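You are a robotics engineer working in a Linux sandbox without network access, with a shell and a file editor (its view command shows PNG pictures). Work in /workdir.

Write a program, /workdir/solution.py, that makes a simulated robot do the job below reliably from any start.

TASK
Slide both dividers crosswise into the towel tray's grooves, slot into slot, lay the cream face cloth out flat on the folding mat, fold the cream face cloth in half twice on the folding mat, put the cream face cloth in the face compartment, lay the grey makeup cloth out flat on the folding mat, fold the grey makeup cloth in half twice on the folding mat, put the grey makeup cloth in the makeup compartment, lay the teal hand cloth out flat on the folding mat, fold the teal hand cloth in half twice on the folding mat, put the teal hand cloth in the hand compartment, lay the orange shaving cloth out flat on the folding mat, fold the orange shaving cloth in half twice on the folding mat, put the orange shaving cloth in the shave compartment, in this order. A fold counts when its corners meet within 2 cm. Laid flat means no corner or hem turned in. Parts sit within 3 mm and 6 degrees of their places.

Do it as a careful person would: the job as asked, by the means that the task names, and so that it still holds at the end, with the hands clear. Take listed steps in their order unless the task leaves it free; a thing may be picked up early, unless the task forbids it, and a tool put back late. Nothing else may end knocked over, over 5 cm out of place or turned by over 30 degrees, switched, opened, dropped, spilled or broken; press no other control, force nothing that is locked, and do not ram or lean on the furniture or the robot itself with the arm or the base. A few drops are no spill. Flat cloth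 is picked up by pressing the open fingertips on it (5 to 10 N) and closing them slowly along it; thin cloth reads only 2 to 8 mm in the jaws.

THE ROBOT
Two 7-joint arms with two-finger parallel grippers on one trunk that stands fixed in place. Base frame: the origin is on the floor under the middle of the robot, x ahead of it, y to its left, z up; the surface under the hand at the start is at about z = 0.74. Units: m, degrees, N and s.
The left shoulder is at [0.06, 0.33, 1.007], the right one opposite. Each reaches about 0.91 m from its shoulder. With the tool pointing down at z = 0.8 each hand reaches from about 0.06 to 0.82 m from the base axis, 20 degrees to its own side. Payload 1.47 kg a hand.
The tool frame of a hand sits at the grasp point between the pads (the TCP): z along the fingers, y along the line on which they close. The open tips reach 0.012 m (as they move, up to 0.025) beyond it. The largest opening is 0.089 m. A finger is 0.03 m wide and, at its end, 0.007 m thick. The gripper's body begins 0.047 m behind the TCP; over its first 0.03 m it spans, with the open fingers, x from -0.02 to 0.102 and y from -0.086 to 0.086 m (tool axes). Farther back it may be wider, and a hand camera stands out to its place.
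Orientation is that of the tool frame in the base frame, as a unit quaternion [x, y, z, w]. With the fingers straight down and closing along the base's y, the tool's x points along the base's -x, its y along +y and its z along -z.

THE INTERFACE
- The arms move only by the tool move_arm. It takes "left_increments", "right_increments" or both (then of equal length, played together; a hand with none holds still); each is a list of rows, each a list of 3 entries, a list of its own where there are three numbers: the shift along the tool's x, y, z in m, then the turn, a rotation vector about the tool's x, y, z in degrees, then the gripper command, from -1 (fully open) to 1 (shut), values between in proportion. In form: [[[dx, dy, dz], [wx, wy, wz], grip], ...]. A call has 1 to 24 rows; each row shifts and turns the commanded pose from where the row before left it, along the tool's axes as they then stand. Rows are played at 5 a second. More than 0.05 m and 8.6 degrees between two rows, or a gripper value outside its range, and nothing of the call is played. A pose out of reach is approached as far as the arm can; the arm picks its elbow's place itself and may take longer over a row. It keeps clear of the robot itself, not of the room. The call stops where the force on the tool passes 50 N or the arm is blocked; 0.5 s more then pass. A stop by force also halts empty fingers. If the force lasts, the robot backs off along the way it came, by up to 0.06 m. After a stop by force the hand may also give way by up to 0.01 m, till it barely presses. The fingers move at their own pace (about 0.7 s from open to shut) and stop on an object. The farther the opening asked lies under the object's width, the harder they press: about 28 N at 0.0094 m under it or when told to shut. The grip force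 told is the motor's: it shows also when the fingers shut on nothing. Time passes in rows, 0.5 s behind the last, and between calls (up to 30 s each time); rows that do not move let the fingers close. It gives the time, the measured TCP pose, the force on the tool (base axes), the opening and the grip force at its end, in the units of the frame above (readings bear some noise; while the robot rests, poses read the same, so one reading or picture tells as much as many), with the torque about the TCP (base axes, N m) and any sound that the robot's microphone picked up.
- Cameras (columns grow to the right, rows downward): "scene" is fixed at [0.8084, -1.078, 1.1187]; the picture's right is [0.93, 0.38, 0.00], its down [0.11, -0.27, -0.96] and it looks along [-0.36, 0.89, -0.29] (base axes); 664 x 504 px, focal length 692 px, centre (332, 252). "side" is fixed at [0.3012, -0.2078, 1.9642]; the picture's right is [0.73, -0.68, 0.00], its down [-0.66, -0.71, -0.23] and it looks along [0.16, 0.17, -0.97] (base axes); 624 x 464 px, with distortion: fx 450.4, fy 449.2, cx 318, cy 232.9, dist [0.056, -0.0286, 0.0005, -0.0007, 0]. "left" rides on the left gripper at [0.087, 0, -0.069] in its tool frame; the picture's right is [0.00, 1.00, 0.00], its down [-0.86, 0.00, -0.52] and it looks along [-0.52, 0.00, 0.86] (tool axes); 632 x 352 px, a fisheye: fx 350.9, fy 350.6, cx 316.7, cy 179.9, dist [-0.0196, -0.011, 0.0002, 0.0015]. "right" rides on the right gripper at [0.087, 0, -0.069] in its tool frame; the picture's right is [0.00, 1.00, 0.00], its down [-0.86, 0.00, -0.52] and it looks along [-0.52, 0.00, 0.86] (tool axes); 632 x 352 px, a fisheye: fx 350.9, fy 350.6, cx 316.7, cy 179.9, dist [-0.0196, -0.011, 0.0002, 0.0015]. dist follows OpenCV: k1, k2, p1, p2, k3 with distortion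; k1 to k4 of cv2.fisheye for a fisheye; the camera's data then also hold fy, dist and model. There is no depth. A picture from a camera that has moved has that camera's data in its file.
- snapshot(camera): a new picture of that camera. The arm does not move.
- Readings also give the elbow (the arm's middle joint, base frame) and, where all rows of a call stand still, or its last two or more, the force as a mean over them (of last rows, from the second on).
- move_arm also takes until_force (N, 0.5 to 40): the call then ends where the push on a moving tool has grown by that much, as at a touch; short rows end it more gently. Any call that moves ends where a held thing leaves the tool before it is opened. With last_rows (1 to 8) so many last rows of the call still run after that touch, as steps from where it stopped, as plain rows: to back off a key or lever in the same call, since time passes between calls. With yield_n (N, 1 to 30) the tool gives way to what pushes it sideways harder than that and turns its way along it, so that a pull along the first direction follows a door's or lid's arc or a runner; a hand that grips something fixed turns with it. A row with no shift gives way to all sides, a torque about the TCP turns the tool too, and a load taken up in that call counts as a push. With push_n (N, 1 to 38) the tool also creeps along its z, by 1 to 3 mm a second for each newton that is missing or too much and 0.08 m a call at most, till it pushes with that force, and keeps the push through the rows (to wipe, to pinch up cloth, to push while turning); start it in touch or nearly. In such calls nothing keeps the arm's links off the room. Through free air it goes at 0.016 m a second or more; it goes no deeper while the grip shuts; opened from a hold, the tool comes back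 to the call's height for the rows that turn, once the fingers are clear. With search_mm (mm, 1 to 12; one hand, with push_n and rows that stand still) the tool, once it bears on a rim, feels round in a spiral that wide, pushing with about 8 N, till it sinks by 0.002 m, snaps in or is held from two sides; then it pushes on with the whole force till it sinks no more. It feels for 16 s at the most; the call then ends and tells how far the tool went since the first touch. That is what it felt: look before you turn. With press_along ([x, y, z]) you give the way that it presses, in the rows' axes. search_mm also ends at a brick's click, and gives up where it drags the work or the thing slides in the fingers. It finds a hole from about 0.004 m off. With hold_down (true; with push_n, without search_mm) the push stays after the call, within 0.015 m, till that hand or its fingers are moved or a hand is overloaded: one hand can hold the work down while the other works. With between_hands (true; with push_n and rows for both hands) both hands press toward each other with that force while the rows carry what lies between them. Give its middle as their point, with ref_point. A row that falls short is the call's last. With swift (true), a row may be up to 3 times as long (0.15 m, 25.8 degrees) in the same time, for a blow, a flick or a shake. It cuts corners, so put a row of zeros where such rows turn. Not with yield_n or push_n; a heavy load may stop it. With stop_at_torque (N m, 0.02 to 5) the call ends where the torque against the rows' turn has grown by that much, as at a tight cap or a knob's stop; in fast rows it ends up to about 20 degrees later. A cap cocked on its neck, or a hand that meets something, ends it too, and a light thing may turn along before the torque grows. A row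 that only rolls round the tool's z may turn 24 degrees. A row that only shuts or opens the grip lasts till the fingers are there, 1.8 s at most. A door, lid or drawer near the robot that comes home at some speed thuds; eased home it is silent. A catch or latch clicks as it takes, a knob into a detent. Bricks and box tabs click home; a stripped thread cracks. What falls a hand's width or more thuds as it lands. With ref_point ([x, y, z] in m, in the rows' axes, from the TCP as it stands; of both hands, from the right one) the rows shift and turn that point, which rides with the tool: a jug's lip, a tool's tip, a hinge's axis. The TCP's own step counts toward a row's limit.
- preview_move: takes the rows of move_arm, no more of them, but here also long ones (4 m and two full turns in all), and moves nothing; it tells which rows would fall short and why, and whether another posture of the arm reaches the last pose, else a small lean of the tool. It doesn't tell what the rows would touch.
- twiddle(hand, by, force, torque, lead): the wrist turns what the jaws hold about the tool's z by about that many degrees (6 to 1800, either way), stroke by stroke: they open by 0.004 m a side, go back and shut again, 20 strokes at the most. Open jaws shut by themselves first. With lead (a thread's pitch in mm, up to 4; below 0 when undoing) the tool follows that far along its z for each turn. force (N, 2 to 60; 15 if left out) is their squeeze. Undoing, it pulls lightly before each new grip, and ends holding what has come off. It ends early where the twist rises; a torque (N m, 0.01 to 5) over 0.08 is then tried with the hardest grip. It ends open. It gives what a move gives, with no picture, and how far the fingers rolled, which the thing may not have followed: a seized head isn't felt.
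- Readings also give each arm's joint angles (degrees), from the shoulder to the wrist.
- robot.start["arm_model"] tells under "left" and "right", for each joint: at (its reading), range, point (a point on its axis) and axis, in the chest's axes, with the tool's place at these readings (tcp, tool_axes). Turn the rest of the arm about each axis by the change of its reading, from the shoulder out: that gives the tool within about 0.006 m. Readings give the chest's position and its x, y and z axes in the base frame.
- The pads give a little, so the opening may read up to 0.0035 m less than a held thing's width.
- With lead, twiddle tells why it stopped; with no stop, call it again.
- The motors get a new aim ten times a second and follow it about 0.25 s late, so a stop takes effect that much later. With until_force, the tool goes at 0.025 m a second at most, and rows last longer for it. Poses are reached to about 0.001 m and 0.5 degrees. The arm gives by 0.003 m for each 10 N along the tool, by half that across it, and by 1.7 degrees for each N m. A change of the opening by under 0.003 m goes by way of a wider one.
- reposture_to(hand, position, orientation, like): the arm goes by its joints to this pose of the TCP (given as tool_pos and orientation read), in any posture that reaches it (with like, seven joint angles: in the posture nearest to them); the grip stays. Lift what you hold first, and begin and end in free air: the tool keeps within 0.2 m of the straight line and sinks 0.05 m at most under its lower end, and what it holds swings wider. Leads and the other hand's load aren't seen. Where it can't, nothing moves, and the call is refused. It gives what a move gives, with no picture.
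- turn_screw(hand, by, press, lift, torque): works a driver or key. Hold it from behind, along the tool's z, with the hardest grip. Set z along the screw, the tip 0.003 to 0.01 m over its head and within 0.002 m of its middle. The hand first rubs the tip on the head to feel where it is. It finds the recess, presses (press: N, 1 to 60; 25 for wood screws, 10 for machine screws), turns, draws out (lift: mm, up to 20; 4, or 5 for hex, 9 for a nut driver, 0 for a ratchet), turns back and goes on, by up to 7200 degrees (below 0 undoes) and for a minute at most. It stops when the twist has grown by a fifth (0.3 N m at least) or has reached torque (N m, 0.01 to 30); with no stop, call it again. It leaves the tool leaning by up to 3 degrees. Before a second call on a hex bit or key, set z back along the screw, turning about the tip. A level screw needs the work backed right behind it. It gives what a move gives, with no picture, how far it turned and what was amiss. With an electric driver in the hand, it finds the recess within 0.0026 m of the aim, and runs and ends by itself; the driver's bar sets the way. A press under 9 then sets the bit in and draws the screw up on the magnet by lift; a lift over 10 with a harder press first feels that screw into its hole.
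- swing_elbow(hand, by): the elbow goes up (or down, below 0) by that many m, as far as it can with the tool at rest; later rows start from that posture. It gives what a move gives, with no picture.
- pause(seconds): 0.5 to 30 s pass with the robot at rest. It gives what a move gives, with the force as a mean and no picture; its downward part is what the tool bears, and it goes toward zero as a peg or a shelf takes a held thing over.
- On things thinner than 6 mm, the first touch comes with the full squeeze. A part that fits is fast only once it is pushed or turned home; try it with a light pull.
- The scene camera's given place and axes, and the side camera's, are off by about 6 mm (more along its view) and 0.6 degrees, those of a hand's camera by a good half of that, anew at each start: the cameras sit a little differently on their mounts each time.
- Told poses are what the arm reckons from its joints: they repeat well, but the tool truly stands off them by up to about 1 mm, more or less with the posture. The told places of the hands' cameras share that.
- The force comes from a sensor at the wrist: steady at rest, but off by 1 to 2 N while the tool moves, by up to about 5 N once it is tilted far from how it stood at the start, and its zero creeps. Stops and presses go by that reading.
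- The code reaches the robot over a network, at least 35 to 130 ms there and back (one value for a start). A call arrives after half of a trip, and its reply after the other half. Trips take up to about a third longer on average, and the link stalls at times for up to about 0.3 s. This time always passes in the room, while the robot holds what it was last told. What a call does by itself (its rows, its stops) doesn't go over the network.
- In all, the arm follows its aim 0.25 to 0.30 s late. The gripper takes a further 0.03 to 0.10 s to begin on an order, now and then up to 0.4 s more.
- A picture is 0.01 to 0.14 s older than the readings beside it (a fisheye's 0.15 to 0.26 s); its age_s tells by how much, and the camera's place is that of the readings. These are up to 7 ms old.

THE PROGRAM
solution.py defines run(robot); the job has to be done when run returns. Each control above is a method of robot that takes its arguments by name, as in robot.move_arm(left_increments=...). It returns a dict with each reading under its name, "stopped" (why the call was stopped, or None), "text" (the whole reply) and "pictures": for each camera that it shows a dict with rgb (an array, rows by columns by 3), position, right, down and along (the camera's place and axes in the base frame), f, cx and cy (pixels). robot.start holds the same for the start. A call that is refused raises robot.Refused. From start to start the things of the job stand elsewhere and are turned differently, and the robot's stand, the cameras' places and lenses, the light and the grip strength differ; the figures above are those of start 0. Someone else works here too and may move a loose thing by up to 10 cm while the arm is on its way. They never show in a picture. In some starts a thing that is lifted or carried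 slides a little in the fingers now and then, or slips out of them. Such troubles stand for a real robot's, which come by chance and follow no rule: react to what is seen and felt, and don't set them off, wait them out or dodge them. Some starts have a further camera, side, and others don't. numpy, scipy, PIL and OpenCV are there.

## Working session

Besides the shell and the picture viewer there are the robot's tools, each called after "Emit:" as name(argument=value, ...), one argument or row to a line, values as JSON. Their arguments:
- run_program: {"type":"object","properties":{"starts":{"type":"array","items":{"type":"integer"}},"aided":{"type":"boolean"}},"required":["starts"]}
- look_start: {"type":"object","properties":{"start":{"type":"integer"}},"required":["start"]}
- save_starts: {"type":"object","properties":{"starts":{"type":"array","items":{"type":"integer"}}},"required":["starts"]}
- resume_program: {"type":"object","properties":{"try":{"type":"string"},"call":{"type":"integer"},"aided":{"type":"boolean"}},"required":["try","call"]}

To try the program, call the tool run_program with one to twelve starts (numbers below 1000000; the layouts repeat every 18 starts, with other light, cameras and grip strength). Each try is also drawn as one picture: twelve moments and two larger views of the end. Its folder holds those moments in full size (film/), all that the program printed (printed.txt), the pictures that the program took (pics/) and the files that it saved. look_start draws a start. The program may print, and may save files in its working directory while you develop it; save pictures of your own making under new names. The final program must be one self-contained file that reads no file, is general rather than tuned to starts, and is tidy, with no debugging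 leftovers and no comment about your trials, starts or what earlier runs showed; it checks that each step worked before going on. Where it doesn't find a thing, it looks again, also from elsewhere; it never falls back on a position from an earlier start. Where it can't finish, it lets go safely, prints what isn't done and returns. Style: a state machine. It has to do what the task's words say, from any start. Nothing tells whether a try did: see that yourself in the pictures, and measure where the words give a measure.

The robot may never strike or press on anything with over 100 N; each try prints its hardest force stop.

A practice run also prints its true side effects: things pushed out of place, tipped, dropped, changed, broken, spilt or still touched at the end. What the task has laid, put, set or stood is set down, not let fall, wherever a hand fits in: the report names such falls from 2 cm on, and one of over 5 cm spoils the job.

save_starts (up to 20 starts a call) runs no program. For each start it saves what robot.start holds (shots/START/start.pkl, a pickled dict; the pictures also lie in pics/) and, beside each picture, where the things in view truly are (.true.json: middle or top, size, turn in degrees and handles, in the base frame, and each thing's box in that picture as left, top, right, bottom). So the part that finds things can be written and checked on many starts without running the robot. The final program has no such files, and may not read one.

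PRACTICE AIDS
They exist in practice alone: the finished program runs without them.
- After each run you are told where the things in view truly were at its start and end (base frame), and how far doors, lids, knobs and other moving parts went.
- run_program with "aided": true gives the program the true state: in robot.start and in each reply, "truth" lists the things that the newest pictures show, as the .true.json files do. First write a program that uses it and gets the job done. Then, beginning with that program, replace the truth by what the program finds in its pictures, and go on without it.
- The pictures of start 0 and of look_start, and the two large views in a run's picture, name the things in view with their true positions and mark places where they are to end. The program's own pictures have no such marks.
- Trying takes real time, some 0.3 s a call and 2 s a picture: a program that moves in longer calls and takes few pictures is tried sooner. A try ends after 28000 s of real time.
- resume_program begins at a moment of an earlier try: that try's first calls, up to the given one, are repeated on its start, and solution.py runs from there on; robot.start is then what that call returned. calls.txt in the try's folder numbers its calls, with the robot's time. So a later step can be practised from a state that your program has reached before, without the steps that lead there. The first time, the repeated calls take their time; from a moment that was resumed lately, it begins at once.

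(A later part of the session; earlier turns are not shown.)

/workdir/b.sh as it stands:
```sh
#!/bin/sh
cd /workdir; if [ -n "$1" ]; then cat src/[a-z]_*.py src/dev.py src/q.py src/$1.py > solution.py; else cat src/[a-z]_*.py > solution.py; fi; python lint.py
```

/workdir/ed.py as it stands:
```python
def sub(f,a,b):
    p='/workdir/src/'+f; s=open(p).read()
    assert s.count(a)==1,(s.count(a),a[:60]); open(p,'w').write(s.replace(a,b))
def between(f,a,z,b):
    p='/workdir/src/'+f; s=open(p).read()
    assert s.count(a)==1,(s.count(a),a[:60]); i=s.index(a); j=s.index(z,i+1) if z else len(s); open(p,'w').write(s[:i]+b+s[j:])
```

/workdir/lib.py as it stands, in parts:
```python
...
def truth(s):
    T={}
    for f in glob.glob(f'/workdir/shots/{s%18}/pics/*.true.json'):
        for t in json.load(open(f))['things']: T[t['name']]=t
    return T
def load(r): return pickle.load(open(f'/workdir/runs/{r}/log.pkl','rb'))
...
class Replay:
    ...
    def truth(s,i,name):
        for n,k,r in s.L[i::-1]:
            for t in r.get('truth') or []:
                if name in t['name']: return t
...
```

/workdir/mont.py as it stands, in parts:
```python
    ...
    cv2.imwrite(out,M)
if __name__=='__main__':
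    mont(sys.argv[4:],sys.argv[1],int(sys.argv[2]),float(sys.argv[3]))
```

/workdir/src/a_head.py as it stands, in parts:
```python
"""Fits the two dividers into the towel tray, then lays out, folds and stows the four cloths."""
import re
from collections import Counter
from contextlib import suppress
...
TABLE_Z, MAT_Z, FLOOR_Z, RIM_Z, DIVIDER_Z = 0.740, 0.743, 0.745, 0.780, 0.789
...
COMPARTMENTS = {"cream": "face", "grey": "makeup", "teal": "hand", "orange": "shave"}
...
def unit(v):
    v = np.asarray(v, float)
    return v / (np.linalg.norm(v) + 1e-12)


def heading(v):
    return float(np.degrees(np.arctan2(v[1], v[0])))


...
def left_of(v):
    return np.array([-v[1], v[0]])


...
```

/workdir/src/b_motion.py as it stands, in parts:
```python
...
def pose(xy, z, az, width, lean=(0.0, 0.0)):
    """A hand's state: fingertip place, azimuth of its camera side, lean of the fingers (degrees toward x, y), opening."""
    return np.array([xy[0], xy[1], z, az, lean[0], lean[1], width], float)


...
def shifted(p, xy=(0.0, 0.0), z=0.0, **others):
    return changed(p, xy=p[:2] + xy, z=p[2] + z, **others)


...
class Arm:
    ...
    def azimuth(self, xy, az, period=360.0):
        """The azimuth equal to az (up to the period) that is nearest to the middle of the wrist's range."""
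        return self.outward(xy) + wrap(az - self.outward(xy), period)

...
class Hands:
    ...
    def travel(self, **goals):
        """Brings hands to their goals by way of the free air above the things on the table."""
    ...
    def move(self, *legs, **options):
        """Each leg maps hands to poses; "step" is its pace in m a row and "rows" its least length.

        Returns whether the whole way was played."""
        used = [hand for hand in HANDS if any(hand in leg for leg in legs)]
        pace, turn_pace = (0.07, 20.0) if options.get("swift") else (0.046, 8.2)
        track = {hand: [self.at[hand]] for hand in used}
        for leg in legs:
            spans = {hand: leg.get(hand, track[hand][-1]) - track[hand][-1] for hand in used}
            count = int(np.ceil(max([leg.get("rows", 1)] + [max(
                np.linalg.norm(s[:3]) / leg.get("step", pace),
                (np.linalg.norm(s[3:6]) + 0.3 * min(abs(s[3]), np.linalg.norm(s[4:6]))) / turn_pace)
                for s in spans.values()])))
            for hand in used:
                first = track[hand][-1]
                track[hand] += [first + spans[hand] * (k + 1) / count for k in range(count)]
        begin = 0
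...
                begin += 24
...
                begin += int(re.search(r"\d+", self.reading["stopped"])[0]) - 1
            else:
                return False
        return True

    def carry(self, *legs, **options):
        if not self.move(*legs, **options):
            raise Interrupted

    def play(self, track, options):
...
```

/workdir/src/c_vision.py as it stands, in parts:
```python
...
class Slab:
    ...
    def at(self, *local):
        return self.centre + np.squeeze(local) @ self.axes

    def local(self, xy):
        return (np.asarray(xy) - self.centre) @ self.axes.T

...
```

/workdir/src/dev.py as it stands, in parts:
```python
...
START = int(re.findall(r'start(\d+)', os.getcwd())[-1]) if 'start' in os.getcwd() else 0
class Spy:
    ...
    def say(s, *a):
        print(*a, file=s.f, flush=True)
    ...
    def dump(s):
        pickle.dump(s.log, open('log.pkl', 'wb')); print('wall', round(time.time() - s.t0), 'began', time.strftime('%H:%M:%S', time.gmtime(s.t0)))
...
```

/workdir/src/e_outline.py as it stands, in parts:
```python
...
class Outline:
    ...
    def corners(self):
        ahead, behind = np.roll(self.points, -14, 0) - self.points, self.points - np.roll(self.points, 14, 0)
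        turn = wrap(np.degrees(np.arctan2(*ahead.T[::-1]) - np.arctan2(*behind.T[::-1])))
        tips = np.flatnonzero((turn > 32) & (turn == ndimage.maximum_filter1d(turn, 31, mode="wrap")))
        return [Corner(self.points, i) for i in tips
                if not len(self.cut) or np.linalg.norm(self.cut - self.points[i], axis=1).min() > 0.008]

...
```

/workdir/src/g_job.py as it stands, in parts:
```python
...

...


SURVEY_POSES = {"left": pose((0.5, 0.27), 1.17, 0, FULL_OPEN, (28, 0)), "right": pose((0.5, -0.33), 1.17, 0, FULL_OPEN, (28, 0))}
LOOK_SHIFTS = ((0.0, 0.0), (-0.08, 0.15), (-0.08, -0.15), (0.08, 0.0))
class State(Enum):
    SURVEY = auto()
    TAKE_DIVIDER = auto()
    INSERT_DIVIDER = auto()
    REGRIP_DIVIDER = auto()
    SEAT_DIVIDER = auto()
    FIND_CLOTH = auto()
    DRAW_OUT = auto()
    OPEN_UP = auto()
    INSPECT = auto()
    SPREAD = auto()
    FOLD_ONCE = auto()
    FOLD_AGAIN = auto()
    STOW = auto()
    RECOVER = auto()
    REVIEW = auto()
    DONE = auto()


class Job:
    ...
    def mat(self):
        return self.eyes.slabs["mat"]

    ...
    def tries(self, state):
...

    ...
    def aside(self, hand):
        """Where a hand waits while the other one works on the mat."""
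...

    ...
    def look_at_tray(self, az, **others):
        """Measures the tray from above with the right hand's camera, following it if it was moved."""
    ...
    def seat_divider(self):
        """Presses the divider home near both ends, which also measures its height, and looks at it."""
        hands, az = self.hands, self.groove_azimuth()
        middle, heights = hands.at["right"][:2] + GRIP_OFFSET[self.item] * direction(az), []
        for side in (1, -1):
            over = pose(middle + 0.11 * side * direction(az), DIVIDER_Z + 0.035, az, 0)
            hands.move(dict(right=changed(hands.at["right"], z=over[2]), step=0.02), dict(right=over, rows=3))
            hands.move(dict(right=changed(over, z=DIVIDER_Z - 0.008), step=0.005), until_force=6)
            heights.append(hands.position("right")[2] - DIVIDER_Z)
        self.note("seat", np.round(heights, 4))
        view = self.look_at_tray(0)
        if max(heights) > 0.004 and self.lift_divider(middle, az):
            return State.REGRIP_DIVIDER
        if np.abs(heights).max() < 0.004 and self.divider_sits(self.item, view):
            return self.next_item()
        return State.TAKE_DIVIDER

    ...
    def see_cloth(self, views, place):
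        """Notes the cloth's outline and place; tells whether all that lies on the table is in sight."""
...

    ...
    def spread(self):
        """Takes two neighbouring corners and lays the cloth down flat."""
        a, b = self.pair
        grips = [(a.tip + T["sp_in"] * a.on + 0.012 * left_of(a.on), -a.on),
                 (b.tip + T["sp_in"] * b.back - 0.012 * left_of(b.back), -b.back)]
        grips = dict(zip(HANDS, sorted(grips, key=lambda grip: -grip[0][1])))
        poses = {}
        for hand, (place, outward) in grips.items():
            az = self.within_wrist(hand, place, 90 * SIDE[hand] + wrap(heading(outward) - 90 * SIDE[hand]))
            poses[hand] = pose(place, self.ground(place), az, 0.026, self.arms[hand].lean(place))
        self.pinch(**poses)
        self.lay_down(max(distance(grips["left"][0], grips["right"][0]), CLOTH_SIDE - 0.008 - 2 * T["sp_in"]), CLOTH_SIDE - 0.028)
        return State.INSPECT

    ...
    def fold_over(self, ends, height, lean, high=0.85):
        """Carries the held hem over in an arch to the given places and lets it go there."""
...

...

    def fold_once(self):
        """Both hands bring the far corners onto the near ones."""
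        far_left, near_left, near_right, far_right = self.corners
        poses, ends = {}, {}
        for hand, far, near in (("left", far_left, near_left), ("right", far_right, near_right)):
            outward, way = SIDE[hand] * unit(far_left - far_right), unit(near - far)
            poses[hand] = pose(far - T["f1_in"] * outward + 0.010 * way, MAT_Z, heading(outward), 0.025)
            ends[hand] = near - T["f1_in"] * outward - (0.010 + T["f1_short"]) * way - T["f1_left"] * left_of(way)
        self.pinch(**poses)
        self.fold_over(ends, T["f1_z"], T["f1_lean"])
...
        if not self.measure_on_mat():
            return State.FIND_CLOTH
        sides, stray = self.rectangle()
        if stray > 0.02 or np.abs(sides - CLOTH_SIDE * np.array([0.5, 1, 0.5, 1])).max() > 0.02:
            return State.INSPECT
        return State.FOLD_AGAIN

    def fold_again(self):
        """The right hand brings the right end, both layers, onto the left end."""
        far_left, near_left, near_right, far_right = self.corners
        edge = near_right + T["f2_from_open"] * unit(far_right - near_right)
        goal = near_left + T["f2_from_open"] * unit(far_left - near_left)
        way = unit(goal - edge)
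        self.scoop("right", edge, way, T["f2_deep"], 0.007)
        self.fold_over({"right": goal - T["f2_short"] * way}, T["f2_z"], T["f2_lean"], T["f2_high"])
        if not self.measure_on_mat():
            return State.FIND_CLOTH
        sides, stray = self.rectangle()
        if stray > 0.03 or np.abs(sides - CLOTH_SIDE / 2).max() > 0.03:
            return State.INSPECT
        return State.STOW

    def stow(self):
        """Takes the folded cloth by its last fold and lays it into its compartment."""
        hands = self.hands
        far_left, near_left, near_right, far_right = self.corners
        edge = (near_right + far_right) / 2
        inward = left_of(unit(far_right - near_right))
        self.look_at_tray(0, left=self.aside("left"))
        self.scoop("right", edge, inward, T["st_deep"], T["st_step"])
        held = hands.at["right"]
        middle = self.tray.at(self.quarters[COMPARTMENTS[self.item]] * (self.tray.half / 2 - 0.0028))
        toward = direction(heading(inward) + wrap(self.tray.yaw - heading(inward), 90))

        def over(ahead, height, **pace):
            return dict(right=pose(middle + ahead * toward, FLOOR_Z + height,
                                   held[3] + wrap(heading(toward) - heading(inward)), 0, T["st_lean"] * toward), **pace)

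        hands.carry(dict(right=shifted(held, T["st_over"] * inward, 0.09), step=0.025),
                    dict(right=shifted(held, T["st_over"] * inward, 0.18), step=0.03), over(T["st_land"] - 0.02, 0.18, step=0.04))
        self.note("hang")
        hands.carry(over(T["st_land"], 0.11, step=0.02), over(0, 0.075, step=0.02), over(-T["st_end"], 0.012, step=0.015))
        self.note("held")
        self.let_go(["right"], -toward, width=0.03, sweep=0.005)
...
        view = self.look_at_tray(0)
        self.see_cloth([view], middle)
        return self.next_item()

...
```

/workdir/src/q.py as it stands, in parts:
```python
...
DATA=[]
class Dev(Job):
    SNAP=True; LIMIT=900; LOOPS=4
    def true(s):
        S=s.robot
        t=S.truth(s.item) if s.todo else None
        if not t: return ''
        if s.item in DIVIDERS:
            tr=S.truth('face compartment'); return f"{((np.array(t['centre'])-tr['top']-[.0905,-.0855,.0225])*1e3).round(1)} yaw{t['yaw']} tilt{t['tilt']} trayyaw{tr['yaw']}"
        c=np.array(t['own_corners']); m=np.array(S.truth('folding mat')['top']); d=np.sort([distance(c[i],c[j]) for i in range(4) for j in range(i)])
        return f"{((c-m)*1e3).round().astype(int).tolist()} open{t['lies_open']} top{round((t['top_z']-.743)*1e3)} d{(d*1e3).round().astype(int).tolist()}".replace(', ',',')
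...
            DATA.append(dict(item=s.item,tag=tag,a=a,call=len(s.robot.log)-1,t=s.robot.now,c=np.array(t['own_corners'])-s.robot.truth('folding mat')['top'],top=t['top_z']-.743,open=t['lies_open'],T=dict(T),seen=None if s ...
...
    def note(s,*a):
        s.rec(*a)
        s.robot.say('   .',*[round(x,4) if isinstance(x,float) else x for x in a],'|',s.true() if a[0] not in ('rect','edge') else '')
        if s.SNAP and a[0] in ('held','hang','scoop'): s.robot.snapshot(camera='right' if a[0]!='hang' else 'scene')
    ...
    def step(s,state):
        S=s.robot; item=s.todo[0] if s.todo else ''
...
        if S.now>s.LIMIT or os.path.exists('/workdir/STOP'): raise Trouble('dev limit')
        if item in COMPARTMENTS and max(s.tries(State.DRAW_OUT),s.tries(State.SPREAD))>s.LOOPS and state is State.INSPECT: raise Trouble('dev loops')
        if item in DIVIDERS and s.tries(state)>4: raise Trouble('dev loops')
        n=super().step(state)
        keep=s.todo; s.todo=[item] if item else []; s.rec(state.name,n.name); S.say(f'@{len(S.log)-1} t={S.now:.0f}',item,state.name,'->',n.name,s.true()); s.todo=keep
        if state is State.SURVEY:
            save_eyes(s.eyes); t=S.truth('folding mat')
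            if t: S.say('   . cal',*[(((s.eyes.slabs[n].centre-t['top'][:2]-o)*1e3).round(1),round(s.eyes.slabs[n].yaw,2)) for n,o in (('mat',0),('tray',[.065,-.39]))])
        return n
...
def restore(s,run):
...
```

View /workdir/v/a.png

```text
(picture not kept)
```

```bash
cd /workdir
python - <<'E'
from ed import *
f='b_motion.py'
between(f,'        for begin in range(0, len(track','    def carry','''        begin = 0
        while begin < len(track[used[0]]) - 1:
            if self.play({hand: [self.at[hand]] + track[hand][begin + 1:begin + 25] for hand in used}, options):
                begin += 24
            elif "left the tool" in (self.reading["stopped"] or "") and all(self.at[hand][6] > 0 for hand in used):
                begin += int(re.search(r"\\d+", self.reading["stopped"])[0]) - 1
            else:
                return False
        return True

''')
sub('a_head.py','from collections','import re\nfrom collections')
f='g_job.py'
between(f,'T = dict(','SURVEY_POSES','''T = dict(sp_in=0.022, f1_in=0.025, f1_left=0.0, f1_short=0.024, f1_z=0.008, f1_lean=0, crease=0,
         f2_from_open=0.05, f2_short=0.02, f2_z=0.016, f2_lean=20, f2_high=0.85, f2_deep=0.028,
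         st_step=0.010, st_deep=0.030, st_land=0.045, st_end=0.040, st_lean=0, st_over=0.04)


''')
sub(f,'a.tip + 0.022 * a.on','a.tip + T["sp_in"] * a.on')
sub(f,'b.tip + 0.022 * b.back','b.tip + T["sp_in"] * b.back')
sub(f,'CLOTH_SIDE - 0.052','CLOTH_SIDE - 0.008 - 2 * T["sp_in"]')
sub(f,'far - 0.025 * outward','far - T["f1_in"] * outward')
sub(f,'near - 0.025 * outward - (0.010 + T["f1_short"]) * way','near - T["f1_in"] * outward - (0.010 + T["f1_short"]) * way - T["f1_left"] * left_of(way)')
sub(f,'''        self.fold_over(ends, T["f1_z"], T["f1_lean"])
''','''        self.fold_over(ends, T["f1_z"], T["f1_lean"])
        self.note("f1")
        if T["crease"]:
            along = unit(far_left - far_right)
            self.pat([self.corners.mean(0) + 0.006 * left_of(along) + s * along for s in (0.085, 0, -0.085)], heading(along), 0.005)
''')
sub(f,'T["f2_short"] / 2 * way','T["f2_short"] * way')
sub(f,'edge, way, 0.028, 0.007','edge, way, T["f2_deep"], 0.007')
sub(f,'''shifted(held, 0.04 * inward, 0.09)''','''shifted(held, T["st_over"] * inward, 0.09)''')
sub(f,'''shifted(held, 0.04 * inward, 0.18)''','''shifted(held, T["st_over"] * inward, 0.18)''')
sub(f,'''        view = self.look_at_tray(0)
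        self.see_cloth([view], middle)
''','''        self.note("laid")
        self.pat([middle - 0.045 * left_of(toward)], heading(toward), 0.014)
        self.note("patted")
        self.pat([middle + 0.015 * left_of(toward) + 0.01 * toward], heading(toward) + 90, 0.016, 0.012 * toward + 0.004 * left_of(toward))
        view = self.look_at_tray(0)
        self.see_cloth([view], middle)
''')
sub(f,'''    def fold_once(self):''','''    def pat(self, places, yaw, height, stroke=(0.0, 0.0)):
        """Presses the right hand's fingertips, spread along the yaw, on the cloth at each of the places."""
        az = self.arms["right"].azimuth(places[0], yaw + 90, 180)
        above = [pose(place, MAT_Z + height + 0.04, az, 0.04) for place in places]
        self.hands.travel(left=self.aside("left"), right=above[0])
        self.hands.move(*[leg for p in above for leg in (
            dict(right=p), dict(right=p), dict(right=shifted(p, z=-0.03)), dict(right=shifted(p, z=-0.04), rows=2),
            dict(right=shifted(p, z=-0.04)), dict(right=shifted(p, stroke, -0.04), step=0.003),
            dict(right=shifted(p, stroke, -0.04)), dict(right=shifted(p, stroke), rows=2))])

    def fold_once(self):''')
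f='q.py'
sub(f,"    def note(s,*a):\n","""    def rec(s,tag,*a):
        t=s.robot.truth(s.item) if s.todo else None
        if t and 'own_corners' in t:
            DATA.append(dict(item=s.item,tag=tag,a=a,call=len(s.robot.log)-1,t=s.robot.now,c=np.array(t['own_corners'])-s.robot.truth('folding mat')['top'],top=t['top_z']-.743,open=t['lies_open'],T=dict(T),seen=None if s.corners is None else s.mat.local(s.corners),mid=t['centre'],comp=s.robot.truth(COMPARTMENTS[s.item]+' comp')['top']))
            pickle.dump(DATA,open('data.pkl','wb'))
    def note(s,*a):
        s.rec(*a)
""")
sub(f,"if state is State.FOLD_ONCE: s.tune()","if state is State.FIND_CLOTH and not s.tries(state): s.tune()")
sub(f,"S.say(f'@{len","s.rec(state.name,n.name); S.say(f'@{len")
sub(f,"class Dev(Job):","DATA=[]\nclass Dev(Job):")
E
cat > src/x3.py <<'E'
VAR=dict(sp_in=(.022,.04),f1_in=(.025,.045),f1_left=(0.002,.010),crease=(0,1),f2_from_open=(.035,.06),f2_lean=(0,25),f2_deep=(.022,.03),st_deep=(.022,.03),st_over=(.01,.05))
class Exp(Dev):
    LIMIT=900
    def tune(s):
        k=(START%6)*4+list(COMPARTMENTS).index(s.item); r=np.random.default_rng(5)
        for n,v in VAR.items(): T[n]=v[r.permutation(24)[k]%len(v)]
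E
cat > st.py <<'E'
from lib import *
import sys
def trials(pat):
    out=[]
    for d in sorted(glob.glob(f'/workdir/runs/{pat}*/data.pkl')):
        D=pickle.load(open(d,'rb')); cur=None
        for e in D:
            if e['tag']=='INSPECT' and e['a'][0]=='FOLD_ONCE':
                c=e['c']; idx=[int((c[:,:2]@s).argmax()) for s in ((1,1),(-1,1),(-1,-1),(1,-1))]
                cur=dict(run=d.split('/')[-2],item=e['item'],idx=idx,T=e['T'],S={}); out.append(cur); st='flat'
            elif e['tag'] in('INSPECT','FIND_CLOTH','RECOVER'):
                if cur is not None and cur['item']==e['item']: cur['end']=e['tag']
                cur=None
            if cur is not None:
                tag=e['tag']
                while tag in cur['S']: tag+='+'
                cur['S'][tag]=dict(e,c=e['c'][cur['idx']]*1e3)
    return out
def spread(c,n=2): return max(np.linalg.norm((c[i]-c[j])[:n]) for i in range(4) for j in range(i))
def f(v): return '('+','.join(f'{x:.0f}' for x in v)+')'
def rel(c): return ''.join(f(np.r_[(c[i]-c[1])[:2]]) for i in (0,3,2))+f'={spread(c):.0f}/{spread(c,3):.0f}'
if __name__=='__main__':
    tr=trials(sys.argv[1]); keys=[k for k in tr[0]['T'] if len({t['T'][k] for t in tr})>1]; vals={k:sorted({t['T'][k] for t in tr}) for k in keys}; print(vals)
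    for t in tr:
        S=t['S']; o=[t['run'][9:],t['item'][:2],''.join(str(vals[k].index(t['T'][k])) for k in keys)]
        if 'FOLD_ONCE' in S: c=S['FOLD_ONCE']['c']; o+=['1:'+f(c[0]-c[1])+f(c[3]-c[2])]
        for n in sys.argv[2:] or ('FOLD_AGAIN','laid','STOW'):
            if n in S: o+=[n[:1]+':'+rel(S[n]['c'])+f"h{S[n]['top']*1e3:.0f}"]
        print(*o,t.get('end',''))
E
./b.sh x3
```

```text
built ok 1392 lines
```

Emit:
run_program(
  starts=[3100,3101,3102,3103,3104,3105],
  aided=true,
)

```text
start 3100: the program ran to its end; ended at 415 s after 209 calls; force stops 0; side effects: none; picture: runs/020_start3100/film.png
truly, at the start (base frame, m): short tray divider middle [0.645, -0.42, 0.766], turned -90.0 degrees; long tray divider middle [0.685, -0.42, 0.766], turned -90.0 degrees; cream face cloth middle [0.323, 0.295, 0.76], its own corners [[0.255, 0.229, 0.743], [0.34, 0.251, 0.743], [0.408, 0.245, 0.746], [0.283, 0.416, 0.748]], 37% lying open; folding mat top [0.365, 0.0, 0.743], turned -90.0 degrees; face compartment top [0.339, -0.305, 0.745], turned -90.0 degrees; grey makeup cloth middle [0.625, 0.327, 0.76], its own corners [[0.678, 0.252, 0.743], [0.662, 0.342, 0.743], [0.661, 0.418, 0.743], [0.51, 0.281, 0.748]], 36% lying open; makeup compartment top [0.339, -0.476, 0.745], turned -90.0 degrees; teal hand cloth middle [0.622, 0.113, 0.758], its own corners [[0.626, 0.202, 0.749], [0.677, 0.11, 0.743], [0.49, 0.065, 0.746], [0.702, 0.032, 0.745]], 37% lying open; hand compartment top [0.52, -0.305, 0.745], turned -90.0 degrees; orange shaving cloth middle [0.596, -0.111, 0.759], its own corners [[0.535, -0.031, 0.743], [0.551, -0.126, 0.743], [0.55, -0.201, 0.745], [0.722, -0.068, 0.749]], 39% lying open; shave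 compartment top [0.52, -0.476, 0.745], turned -90.0 degrees; bamboo towel tray middle [0.43, -0.39, 0.76], turned -90.0 degrees
truly, at the end (base frame, m): short tray divider middle [0.436, -0.397, 0.767], turned -90.0 degrees; long tray divider middle [0.436, -0.397, 0.767], turned 0.0 degrees; cream face cloth middle [0.355, -0.004, 0.746], its own corners [[0.228, -0.137, 0.746], [0.226, 0.121, 0.751], [0.482, 0.126, 0.752], [0.486, -0.126, 0.746]], 100% lying open; folding mat top [0.365, 0.0, 0.743], turned -90.0 degrees; face compartment top [0.344, -0.312, 0.745], turned -90.0 degrees; grey makeup cloth middle [0.625, 0.327, 0.76], its own corners [[0.678, 0.252, 0.743], [0.662, 0.342, 0.743], [0.661, 0.418, 0.743], [0.51, 0.281, 0.748]], 36% lying open; makeup compartment top [0.345, -0.483, 0.745], turned -90.0 degrees; teal hand cloth middle [0.622, 0.113, 0.758], its own corners [[0.626, 0.202, 0.749], [0.677, 0.11, 0.743], [0.49, 0.065, 0.746], [0.702, 0.032, 0.745]], 37% lying open; hand compartment top [0.525, -0.311, 0.745], turned -90.0 degrees; orange shaving cloth middle [0.596, -0.111, 0.759], its own corners [[0.535, -0.031, 0.743], [0.551, -0.126, 0.743], [0.55, -0.201, 0.746], [0.722, -0.068, 0.749]], 39% lying open; shave compartment top [0.526, -0.482, 0.745], turned -90.0 degrees; bamboo towel tray middle [0.435, -0.397, 0.76], turned -90.0 degrees
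Not done: cream, grey, teal, orange - dev loops
wall 849 began 17:27:43

start 3101: the program ran to its end; ended at 9 s after 5 calls; force stops 0; side effects: none; picture: runs/020_start3101/film.png
truly, at the start (base frame, m): short tray divider middle [0.695, -0.37, 0.766], turned -90.0 degrees; long tray divider middle [0.735, -0.37, 0.766], turned -90.0 degrees; cream face cloth middle [0.388, 0.357, 0.761], its own corners [[0.304, 0.298, 0.748], [0.405, 0.318, 0.743], [0.485, 0.331, 0.745], [0.327, 0.467, 0.749]], 35% lying open; folding mat top [0.415, 0.05, 0.743], turned -90.0 degrees; face compartment top [0.389, -0.255, 0.745], turned -90.0 degrees; grey makeup cloth middle [0.701, 0.392, 0.759], its own corners [[0.749, 0.306, 0.744], [0.752, 0.401, 0.743], [0.768, 0.47, 0.744], [0.569, 0.381, 0.748]], 39% lying open; makeup compartment top [0.389, -0.426, 0.745], turned -90.0 degrees; teal hand cloth middle [0.672, 0.163, 0.758], its own corners [[0.676, 0.252, 0.749], [0.727, 0.16, 0.743], [0.54, 0.115, 0.746], [0.752, 0.082, 0.745]], 37% lying open; hand compartment top [0.57, -0.255, 0.745], turned -90.0 degrees; orange shaving cloth middle [0.646, -0.061, 0.759], its own corners [[0.585, 0.019, 0.743], [0.601, -0.076, 0.743], [0.6, -0.151, 0.745], [0.772, -0.018, 0.749]], 39% lying open; shave compartment top [0.57, -0.426, 0.745], turned -90.0 degrees; bamboo towel tray middle [0.48, -0.34, 0.76], turned -90.0 degrees
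truly, at the end (base frame, m): short tray divider middle [0.695, -0.37, 0.766], turned -90.0 degrees; long tray divider middle [0.735, -0.37, 0.766], turned -90.0 degrees; cream face cloth middle [0.388, 0.357, 0.761], its own corners [[0.304, 0.298, 0.748], [0.405, 0.318, 0.743], [0.485, 0.331, 0.745], [0.327, 0.467, 0.749]], 35% lying open; folding mat top [0.415, 0.05, 0.743], turned -90.0 degrees; face compartment top [0.389, -0.255, 0.745], turned -90.0 degrees; grey makeup cloth middle [0.701, 0.392, 0.759], its own corners [[0.749, 0.306, 0.744], [0.752, 0.401, 0.743], [0.768, 0.47, 0.744], [0.569, 0.381, 0.748]], 39% lying open; makeup compartment top [0.389, -0.426, 0.745], turned -90.0 degrees; teal hand cloth middle [0.672, 0.163, 0.758], its own corners [[0.676, 0.252, 0.749], [0.727, 0.16, 0.743], [0.54, 0.115, 0.746], [0.752, 0.082, 0.745]], 37% lying open; hand compartment top [0.57, -0.255, 0.745], turned -90.0 degrees; orange shaving cloth middle [0.646, -0.061, 0.759], its own corners [[0.585, 0.019, 0.743], [0.601, -0.076, 0.743], [0.6, -0.151, 0.745], [0.772, -0.018, 0.749]], 39% lying open; shave compartment top [0.57, -0.426, 0.745], turned -90.0 degrees; bamboo towel tray middle [0.48, -0.34, 0.76], turned -90.0 degrees
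CRASH y", line 1381, in run
    try: Exp(S).run()
         ~~~~~~~~~~^^
  File "solution.py", line 760, in run
    state = self.step(state)
  File "solution.py", line 1376, in step
    if t: S.say('   . cal',*[(((s.eyes.slabs[n].centre-t['top'][:2]-o)*1e3).round(1),round(s.eyes.slabs[n].yaw,2)) for n,o in (('mat',0),('tray',[.065,-.39]))])
                                ~~~~~~~~~~~~^^^
KeyError: 'mat'

wall 10 began 17:27:34

start 3102: the program ran to its end; ended at 333 s after 173 calls; force stops 0; side effects: none; picture: runs/020_start3102/film.png
truly, at the start (base frame, m): short tray divider middle [0.695, -0.37, 0.766], turned -90.0 degrees; long tray divider middle [0.735, -0.37, 0.766], turned -90.0 degrees; cream face cloth middle [0.379, 0.375, 0.76], its own corners [[0.305, 0.316, 0.743], [0.398, 0.337, 0.742], [0.469, 0.337, 0.747], [0.328, 0.493, 0.747]], 37% lying open; folding mat top [0.415, 0.05, 0.743], turned -90.0 degrees; face compartment top [0.389, -0.255, 0.745], turned -90.0 degrees; grey makeup cloth middle [0.667, 0.405, 0.758], its own corners [[0.722, 0.332, 0.743], [0.743, 0.43, 0.744], [0.726, 0.495, 0.743], [0.543, 0.369, 0.748]], 40% lying open; makeup compartment top [0.389, -0.426, 0.745], turned -90.0 degrees; teal hand cloth middle [0.699, 0.193, 0.763], its own corners [[0.702, 0.278, 0.745], [0.76, 0.186, 0.747], [0.577, 0.157, 0.743], [0.696, 0.222, 0.784]], 25% lying open; hand compartment top [0.57, -0.255, 0.745], turned -90.0 degrees; orange shaving cloth middle [0.68, -0.044, 0.759], its own corners [[0.616, 0.023, 0.745], [0.635, -0.066, 0.743], [0.637, -0.133, 0.744], [0.798, 0.009, 0.747]], 36% lying open; shave compartment top [0.57, -0.426, 0.745], turned -90.0 degrees; bamboo towel tray middle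 [0.48, -0.34, 0.76], turned -90.0 degrees
truly, at the end (base frame, m): short tray divider middle [0.487, -0.346, 0.767], turned -90.0 degrees; long tray divider middle [0.487, -0.346, 0.767], turned 0.0 degrees; cream face cloth middle [0.398, -0.249, 0.76], its own corners [[0.334, -0.237, 0.748], [0.345, -0.227, 0.747], [0.344, -0.184, 0.755], [0.344, -0.192, 0.784]], 25% lying open; folding mat top [0.415, 0.05, 0.743], turned -90.0 degrees; face compartment top [0.396, -0.261, 0.745], turned -90.0 degrees; grey makeup cloth middle [0.392, 0.167, 0.762], its own corners [[0.416, 0.223, 0.748], [0.421, 0.135, 0.746], [0.343, 0.256, 0.743], [0.43, 0.229, 0.746]], 26% lying open; makeup compartment top [0.396, -0.432, 0.745], turned -90.0 degrees; teal hand cloth middle [0.699, 0.193, 0.763], its own corners [[0.702, 0.278, 0.745], [0.76, 0.186, 0.747], [0.577, 0.157, 0.743], [0.696, 0.222, 0.784]], 25% lying open; hand compartment top [0.577, -0.261, 0.745], turned -90.0 degrees; orange shaving cloth middle [0.68, -0.044, 0.759], its own corners [[0.616, 0.023, 0.745], [0.635, -0.066, 0.743], [0.637, -0.133, 0.744], [0.798, 0.009, 0.747]], 36% lying open; shave compartment top [0.577, -0.432, 0.745], turned -90.0 degrees
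Not done: grey, teal, orange - no success at the step recover
wall 628 began 17:27:43

start 3103: the program ran to its end; ended at 296 s after 167 calls; force stops 0; side effects: none; picture: runs/020_start3103/film.png
truly, at the start (base frame, m): short tray divider middle [0.695, -0.37, 0.766], turned -90.0 degrees; long tray divider middle [0.735, -0.37, 0.766], turned -90.0 degrees; cream face cloth middle [0.386, 0.378, 0.76], its own corners [[0.307, 0.332, 0.743], [0.401, 0.318, 0.744], [0.463, 0.316, 0.743], [0.359, 0.507, 0.749]], 38% lying open; folding mat top [0.415, 0.05, 0.743], turned -90.0 degrees; face compartment top [0.389, -0.255, 0.745], turned -90.0 degrees; grey makeup cloth middle [0.711, 0.396, 0.759], its own corners [[0.75, 0.306, 0.743], [0.752, 0.404, 0.743], [0.771, 0.479, 0.746], [0.582, 0.377, 0.749]], 37% lying open; makeup compartment top [0.389, -0.426, 0.745], turned -90.0 degrees; teal hand cloth middle [0.672, 0.163, 0.758], its own corners [[0.676, 0.252, 0.749], [0.727, 0.16, 0.743], [0.54, 0.115, 0.746], [0.752, 0.082, 0.745]], 37% lying open; hand compartment top [0.57, -0.255, 0.745], turned -90.0 degrees; orange shaving cloth middle [0.646, -0.061, 0.759], its own corners [[0.585, 0.019, 0.743], [0.601, -0.076, 0.743], [0.6, -0.151, 0.745], [0.772, -0.018, 0.749]], 39% lying open; shave compartment top [0.57, -0.426, 0.745], turned -90.0 degrees; bamboo towel tray middle [0.48, -0.34, 0.76], turned -90.0 degrees
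truly, at the end (base frame, m): short tray divider middle [0.485, -0.348, 0.767], turned -90.0 degrees; long tray divider middle [0.485, -0.347, 0.767], turned 0.0 degrees; cream face cloth middle [0.393, -0.274, 0.759], its own corners [[0.326, -0.223, 0.75], [0.34, -0.192, 0.748], [0.327, -0.216, 0.762], [0.333, -0.244, 0.748]], 30% lying open; folding mat top [0.415, 0.05, 0.743], turned -90.0 degrees; face compartment top [0.394, -0.262, 0.745], turned -90.0 degrees; grey makeup cloth middle [0.399, 0.11, 0.76], its own corners [[0.41, 0.041, 0.75], [0.424, 0.042, 0.775], [0.415, 0.056, 0.746], [0.405, 0.16, 0.746]], 29% lying open; makeup compartment top [0.394, -0.433, 0.745], turned -90.0 degrees; teal hand cloth middle [0.672, 0.163, 0.758], its own corners [[0.676, 0.252, 0.749], [0.727, 0.16, 0.743], [0.54, 0.115, 0.746], [0.752, 0.082, 0.745]], 37% lying open; hand compartment top [0.575, -0.262, 0.745], turned -90.0 degrees; orange shaving cloth middle [0.646, -0.061, 0.759], its own corners [[0.585, 0.019, 0.743], [0.601, -0.076, 0.743], [0.6, -0.151, 0.745], [0.772, -0.018, 0.749]], 39% lying open; shave compartment top [0.575, -0.433, 0.745], turned -90.0 degrees
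Not done: grey, teal, orange - no success at the step recover
wall 539 began 17:27:41

start 3104: the program ran to its end; ended at 290 s after 155 calls; force stops 0; side effects: none; picture: runs/020_start3104/film.png
truly, at the start (base frame, m): short tray divider middle [0.745, -0.37, 0.766], turned -90.0 degrees; long tray divider middle [0.785, -0.37, 0.766], turned -90.0 degrees; cream face cloth middle [0.424, 0.329, 0.76], its own corners [[0.344, 0.283, 0.743], [0.433, 0.289, 0.743], [0.507, 0.273, 0.743], [0.39, 0.455, 0.749]], 38% lying open; folding mat top [0.465, 0.05, 0.743], turned -90.0 degrees; face compartment top [0.439, -0.255, 0.745], turned -90.0 degrees; grey makeup cloth middle [0.754, 0.41, 0.76], its own corners [[0.81, 0.337, 0.743], [0.792, 0.43, 0.742], [0.795, 0.499, 0.746], [0.633, 0.362, 0.749]], 37% lying open; makeup compartment top [0.439, -0.426, 0.745], turned -90.0 degrees; teal hand cloth middle [0.738, 0.182, 0.764], its own corners [[0.815, 0.28, 0.745], [0.811, 0.2, 0.743], [0.629, 0.15, 0.743], [0.691, 0.246, 0.743]], 26% lying open; hand compartment top [0.62, -0.255, 0.745], turned -90.0 degrees; orange shaving cloth middle [0.696, -0.061, 0.759], its own corners [[0.635, 0.019, 0.743], [0.651, -0.076, 0.743], [0.65, -0.151, 0.745], [0.822, -0.018, 0.749]], 39% lying open; shave compartment top [0.62, -0.426, 0.745], turned -90.0 degrees; bamboo towel tray middle [0.53, -0.34, 0.76], turned -90.0 degrees
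truly, at the end (base frame, m): short tray divider middle [0.535, -0.351, 0.767], turned -90.0 degrees; long tray divider middle [0.535, -0.351, 0.767], turned 0.0 degrees; cream face cloth middle [0.446, -0.277, 0.76], its own corners [[0.399, -0.227, 0.752], [0.388, -0.203, 0.754], [0.37, -0.22, 0.758], [0.378, -0.232, 0.748]], 28% lying open; folding mat top [0.465, 0.05, 0.743], turned -90.0 degrees; face compartment top [0.444, -0.265, 0.745], turned -90.0 degrees; grey makeup cloth middle [0.5, -0.042, 0.761], its own corners [[0.484, 0.044, 0.746], [0.518, -0.07, 0.745], [0.528, 0.039, 0.746], [0.466, 0.024, 0.776]], 27% lying open; makeup compartment top [0.444, -0.436, 0.745], turned -90.0 degrees; teal hand cloth middle [0.738, 0.182, 0.764], its own corners [[0.815, 0.28, 0.745], [0.811, 0.2, 0.743], [0.629, 0.15, 0.743], [0.691, 0.246, 0.743]], 26% lying open; hand compartment top [0.625, -0.266, 0.745], turned -90.0 degrees; orange shaving cloth middle [0.696, -0.061, 0.759], its own corners [[0.635, 0.019, 0.743], [0.651, -0.076, 0.743], [0.65, -0.151, 0.745], [0.822, -0.018, 0.749]], 39% lying open; shave compartment top [0.625, -0.437, 0.745], turned -90.0 degrees; bamboo towel tray middle [0.534, -0.351, 0.76], turned -90.0 degrees
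Not done: grey, teal, orange - no success at the step recover
wall 493 began 17:27:43

start 3105: the program ran to its end; ended at 185 s after 104 calls; force stops 0; side effects: none; picture: runs/020_start3105/film.png
truly, at the start (base frame, m): short tray divider middle [0.695, -0.27, 0.766], turned -90.0 degrees; long tray divider middle [0.735, -0.27, 0.766], turned -90.0 degrees; cream face cloth middle [0.369, 0.462, 0.76], its own corners [[0.299, 0.405, 0.743], [0.392, 0.389, 0.744], [0.458, 0.413, 0.743], [0.321, 0.581, 0.747]], 37% lying open; folding mat top [0.415, 0.15, 0.743], turned -90.0 degrees; face compartment top [0.389, -0.155, 0.745], turned -90.0 degrees; grey makeup cloth middle [0.67, 0.499, 0.76], its own corners [[0.735, 0.417, 0.743], [0.708, 0.519, 0.743], [0.696, 0.594, 0.745], [0.547, 0.455, 0.749]], 35% lying open; makeup compartment top [0.389, -0.326, 0.745], turned -90.0 degrees; teal hand cloth middle [0.693, 0.275, 0.767], its own corners [[0.703, 0.355, 0.744], [0.749, 0.265, 0.743], [0.568, 0.242, 0.744], [0.679, 0.318, 0.791]], 24% lying open; hand compartment top [0.57, -0.155, 0.745], turned -90.0 degrees; orange shaving cloth middle [0.646, 0.039, 0.759], its own corners [[0.585, 0.119, 0.743], [0.601, 0.024, 0.743], [0.6, -0.051, 0.745], [0.772, 0.082, 0.749]], 39% lying open; shave compartment top [0.57, -0.326, 0.745], turned -90.0 degrees; bamboo towel tray middle [0.48, -0.24, 0.76], turned -90.0 degrees
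truly, at the end (base frame, m): short tray divider middle [0.484, -0.246, 0.767], turned -90.0 degrees; long tray divider middle [0.484, -0.245, 0.767], turned 0.0 degrees; cream face cloth middle [0.358, 0.149, 0.763], its own corners [[0.339, 0.135, 0.746], [0.374, 0.168, 0.746], [0.432, 0.167, 0.773], [0.382, 0.25, 0.746]], 30% lying open; folding mat top [0.415, 0.15, 0.743], turned -90.0 degrees; face compartment top [0.393, -0.16, 0.745], turned -90.0 degrees; grey makeup cloth middle [0.67, 0.499, 0.76], its own corners [[0.735, 0.417, 0.743], [0.708, 0.519, 0.743], [0.696, 0.594, 0.745], [0.547, 0.455, 0.749]], 35% lying open; makeup compartment top [0.393, -0.331, 0.745], turned -90.0 degrees; teal hand cloth middle [0.693, 0.275, 0.767], its own corners [[0.703, 0.355, 0.744], [0.749, 0.265, 0.743], [0.568, 0.242, 0.744], [0.679, 0.318, 0.791]], 24% lying open; hand compartment top [0.574, -0.16, 0.745], turned -90.0 degrees; orange shaving cloth middle [0.646, 0.039, 0.759], its own corners [[0.585, 0.119, 0.743], [0.601, 0.024, 0.743], [0.6, -0.051, 0.745], [0.772, 0.082, 0.749]], 39% lying open; shave compartment top [0.574, -0.331, 0.745], turned -90.0 degrees
Not done: cream, grey, teal, orange - no success at the step recover
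wall 278 began 17:27:40
```

```bash
cd /workdir; python st.py 020; cat > seq.sh <<'E'
#!/bin/sh
for d in /workdir/runs/$1*; do echo "== ${d##*/}: $(grep -E '^@' $d/trace.txt | awk '{if($3!=p){printf " |%s", $3; p=$3}; n=split($4,a,"_"); s=substr(a[1],1,n>1?1:3) (n>1?substr(a[2],1,1):""); printf " %s%s", s, (s=="REC"||s=="RD")?$1:""}')"; grep -E "Error|REFUSED" $d/trace.txt | cut -c1-200; done
E
chmod +x seq.sh; ./seq.sh 020
```

```text
{'sp_in': [0.022, 0.04], 'f1_in': [0.025, 0.045], 'f1_left': [0.002, 0.01], 'crease': [0, 1], 'f2_from_open': [0.035, 0.06], 'f2_lean': [0, 25], 'f2_deep': [0.022, 0.03], 'st_deep': [0.022, 0.03], 'st_over': [0.01, 0.05]}
3100 cr 110100101 1:(0,0,8)(-1,2,6) F:(1,6)(-3,72)(-11,59)=72/72h27 INSPECT
3100 cr 110100101 1:(4,4,3)(-7,10,8) F:(7,10)(-4,73)(-9,63)=73/73h28 INSPECT
3102 cr 001100010 1:(10,9,12)(1,14,9) F:(11,11)(2,5)(6,-3)=16/33h40 l:(11,11)(10,54)(10,47)=55/58h48 S:(11,10)(10,53)(10,45)=54/58h41 
3103 cr 100011011 1:(3,0,13)(0,2,14) F:(2,1)(-1,-6)(3,-24)=25/33h46 l:(-6,21)(7,51)(-5,27)=51/51h53 S:(-7,21)(7,52)(-6,28)=52/52h49 
3104 cr 110100011 1:(21,-1,6)(9,2,14) F:(21,0)(6,-12)(-1,-27)=35/36h53 l:(20,4)(9,28)(-7,11)=29/30h47 S:(21,5)(10,29)(-8,12)=31/31h44 
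== 020_start3100:  |short SUR TD ID SD |long TD ID SD |cream FC DO OU INS SPR INS SPR INS FO FA INS DO OU REC@127 FC DO OU INS SPR INS SPR INS FO FA INS DO OU INS SPR
== 020_start3101:  |short SUR
KeyError: 'mat'
== 020_start3102:  |short SUR TD ID SD |long TD ID SD |cream FC DO REC@66 FC DO OU INS SPR INS FO FA STO |grey FC DO REC@136 FC DO REC@150 REC@152 REC@154 REC@156 REC@158 REC@160 REC@162 REC@164 REC@166 REC@168 REC@170
== 020_start3103:  |short SUR TD ID SD |long TD ID SD |cream FC DO OU INS SPR INS FO FA STO |grey FC DO OU REC@132 FC DO REC@144 REC@146 REC@148 REC@150 REC@152 REC@154 REC@156 REC@158 REC@160 REC@162 REC@164
== 020_start3104:  |short SUR TD ID SD |long TD ID SD |cream FC DO OU INS SPR INS FO FA STO |grey FC DO REC@130 REC@132 REC@134 REC@136 REC@138 REC@140 REC@142 REC@144 REC@146 REC@148 REC@150 REC@152
== 020_start3105:  |short SUR TD ID SD |long TD ID SD |cream FC DO REC@67 FC DO REC@81 REC@83 REC@85 REC@87 REC@89 REC@91 REC@93 REC@95 REC@97 REC@99 REC@101
```

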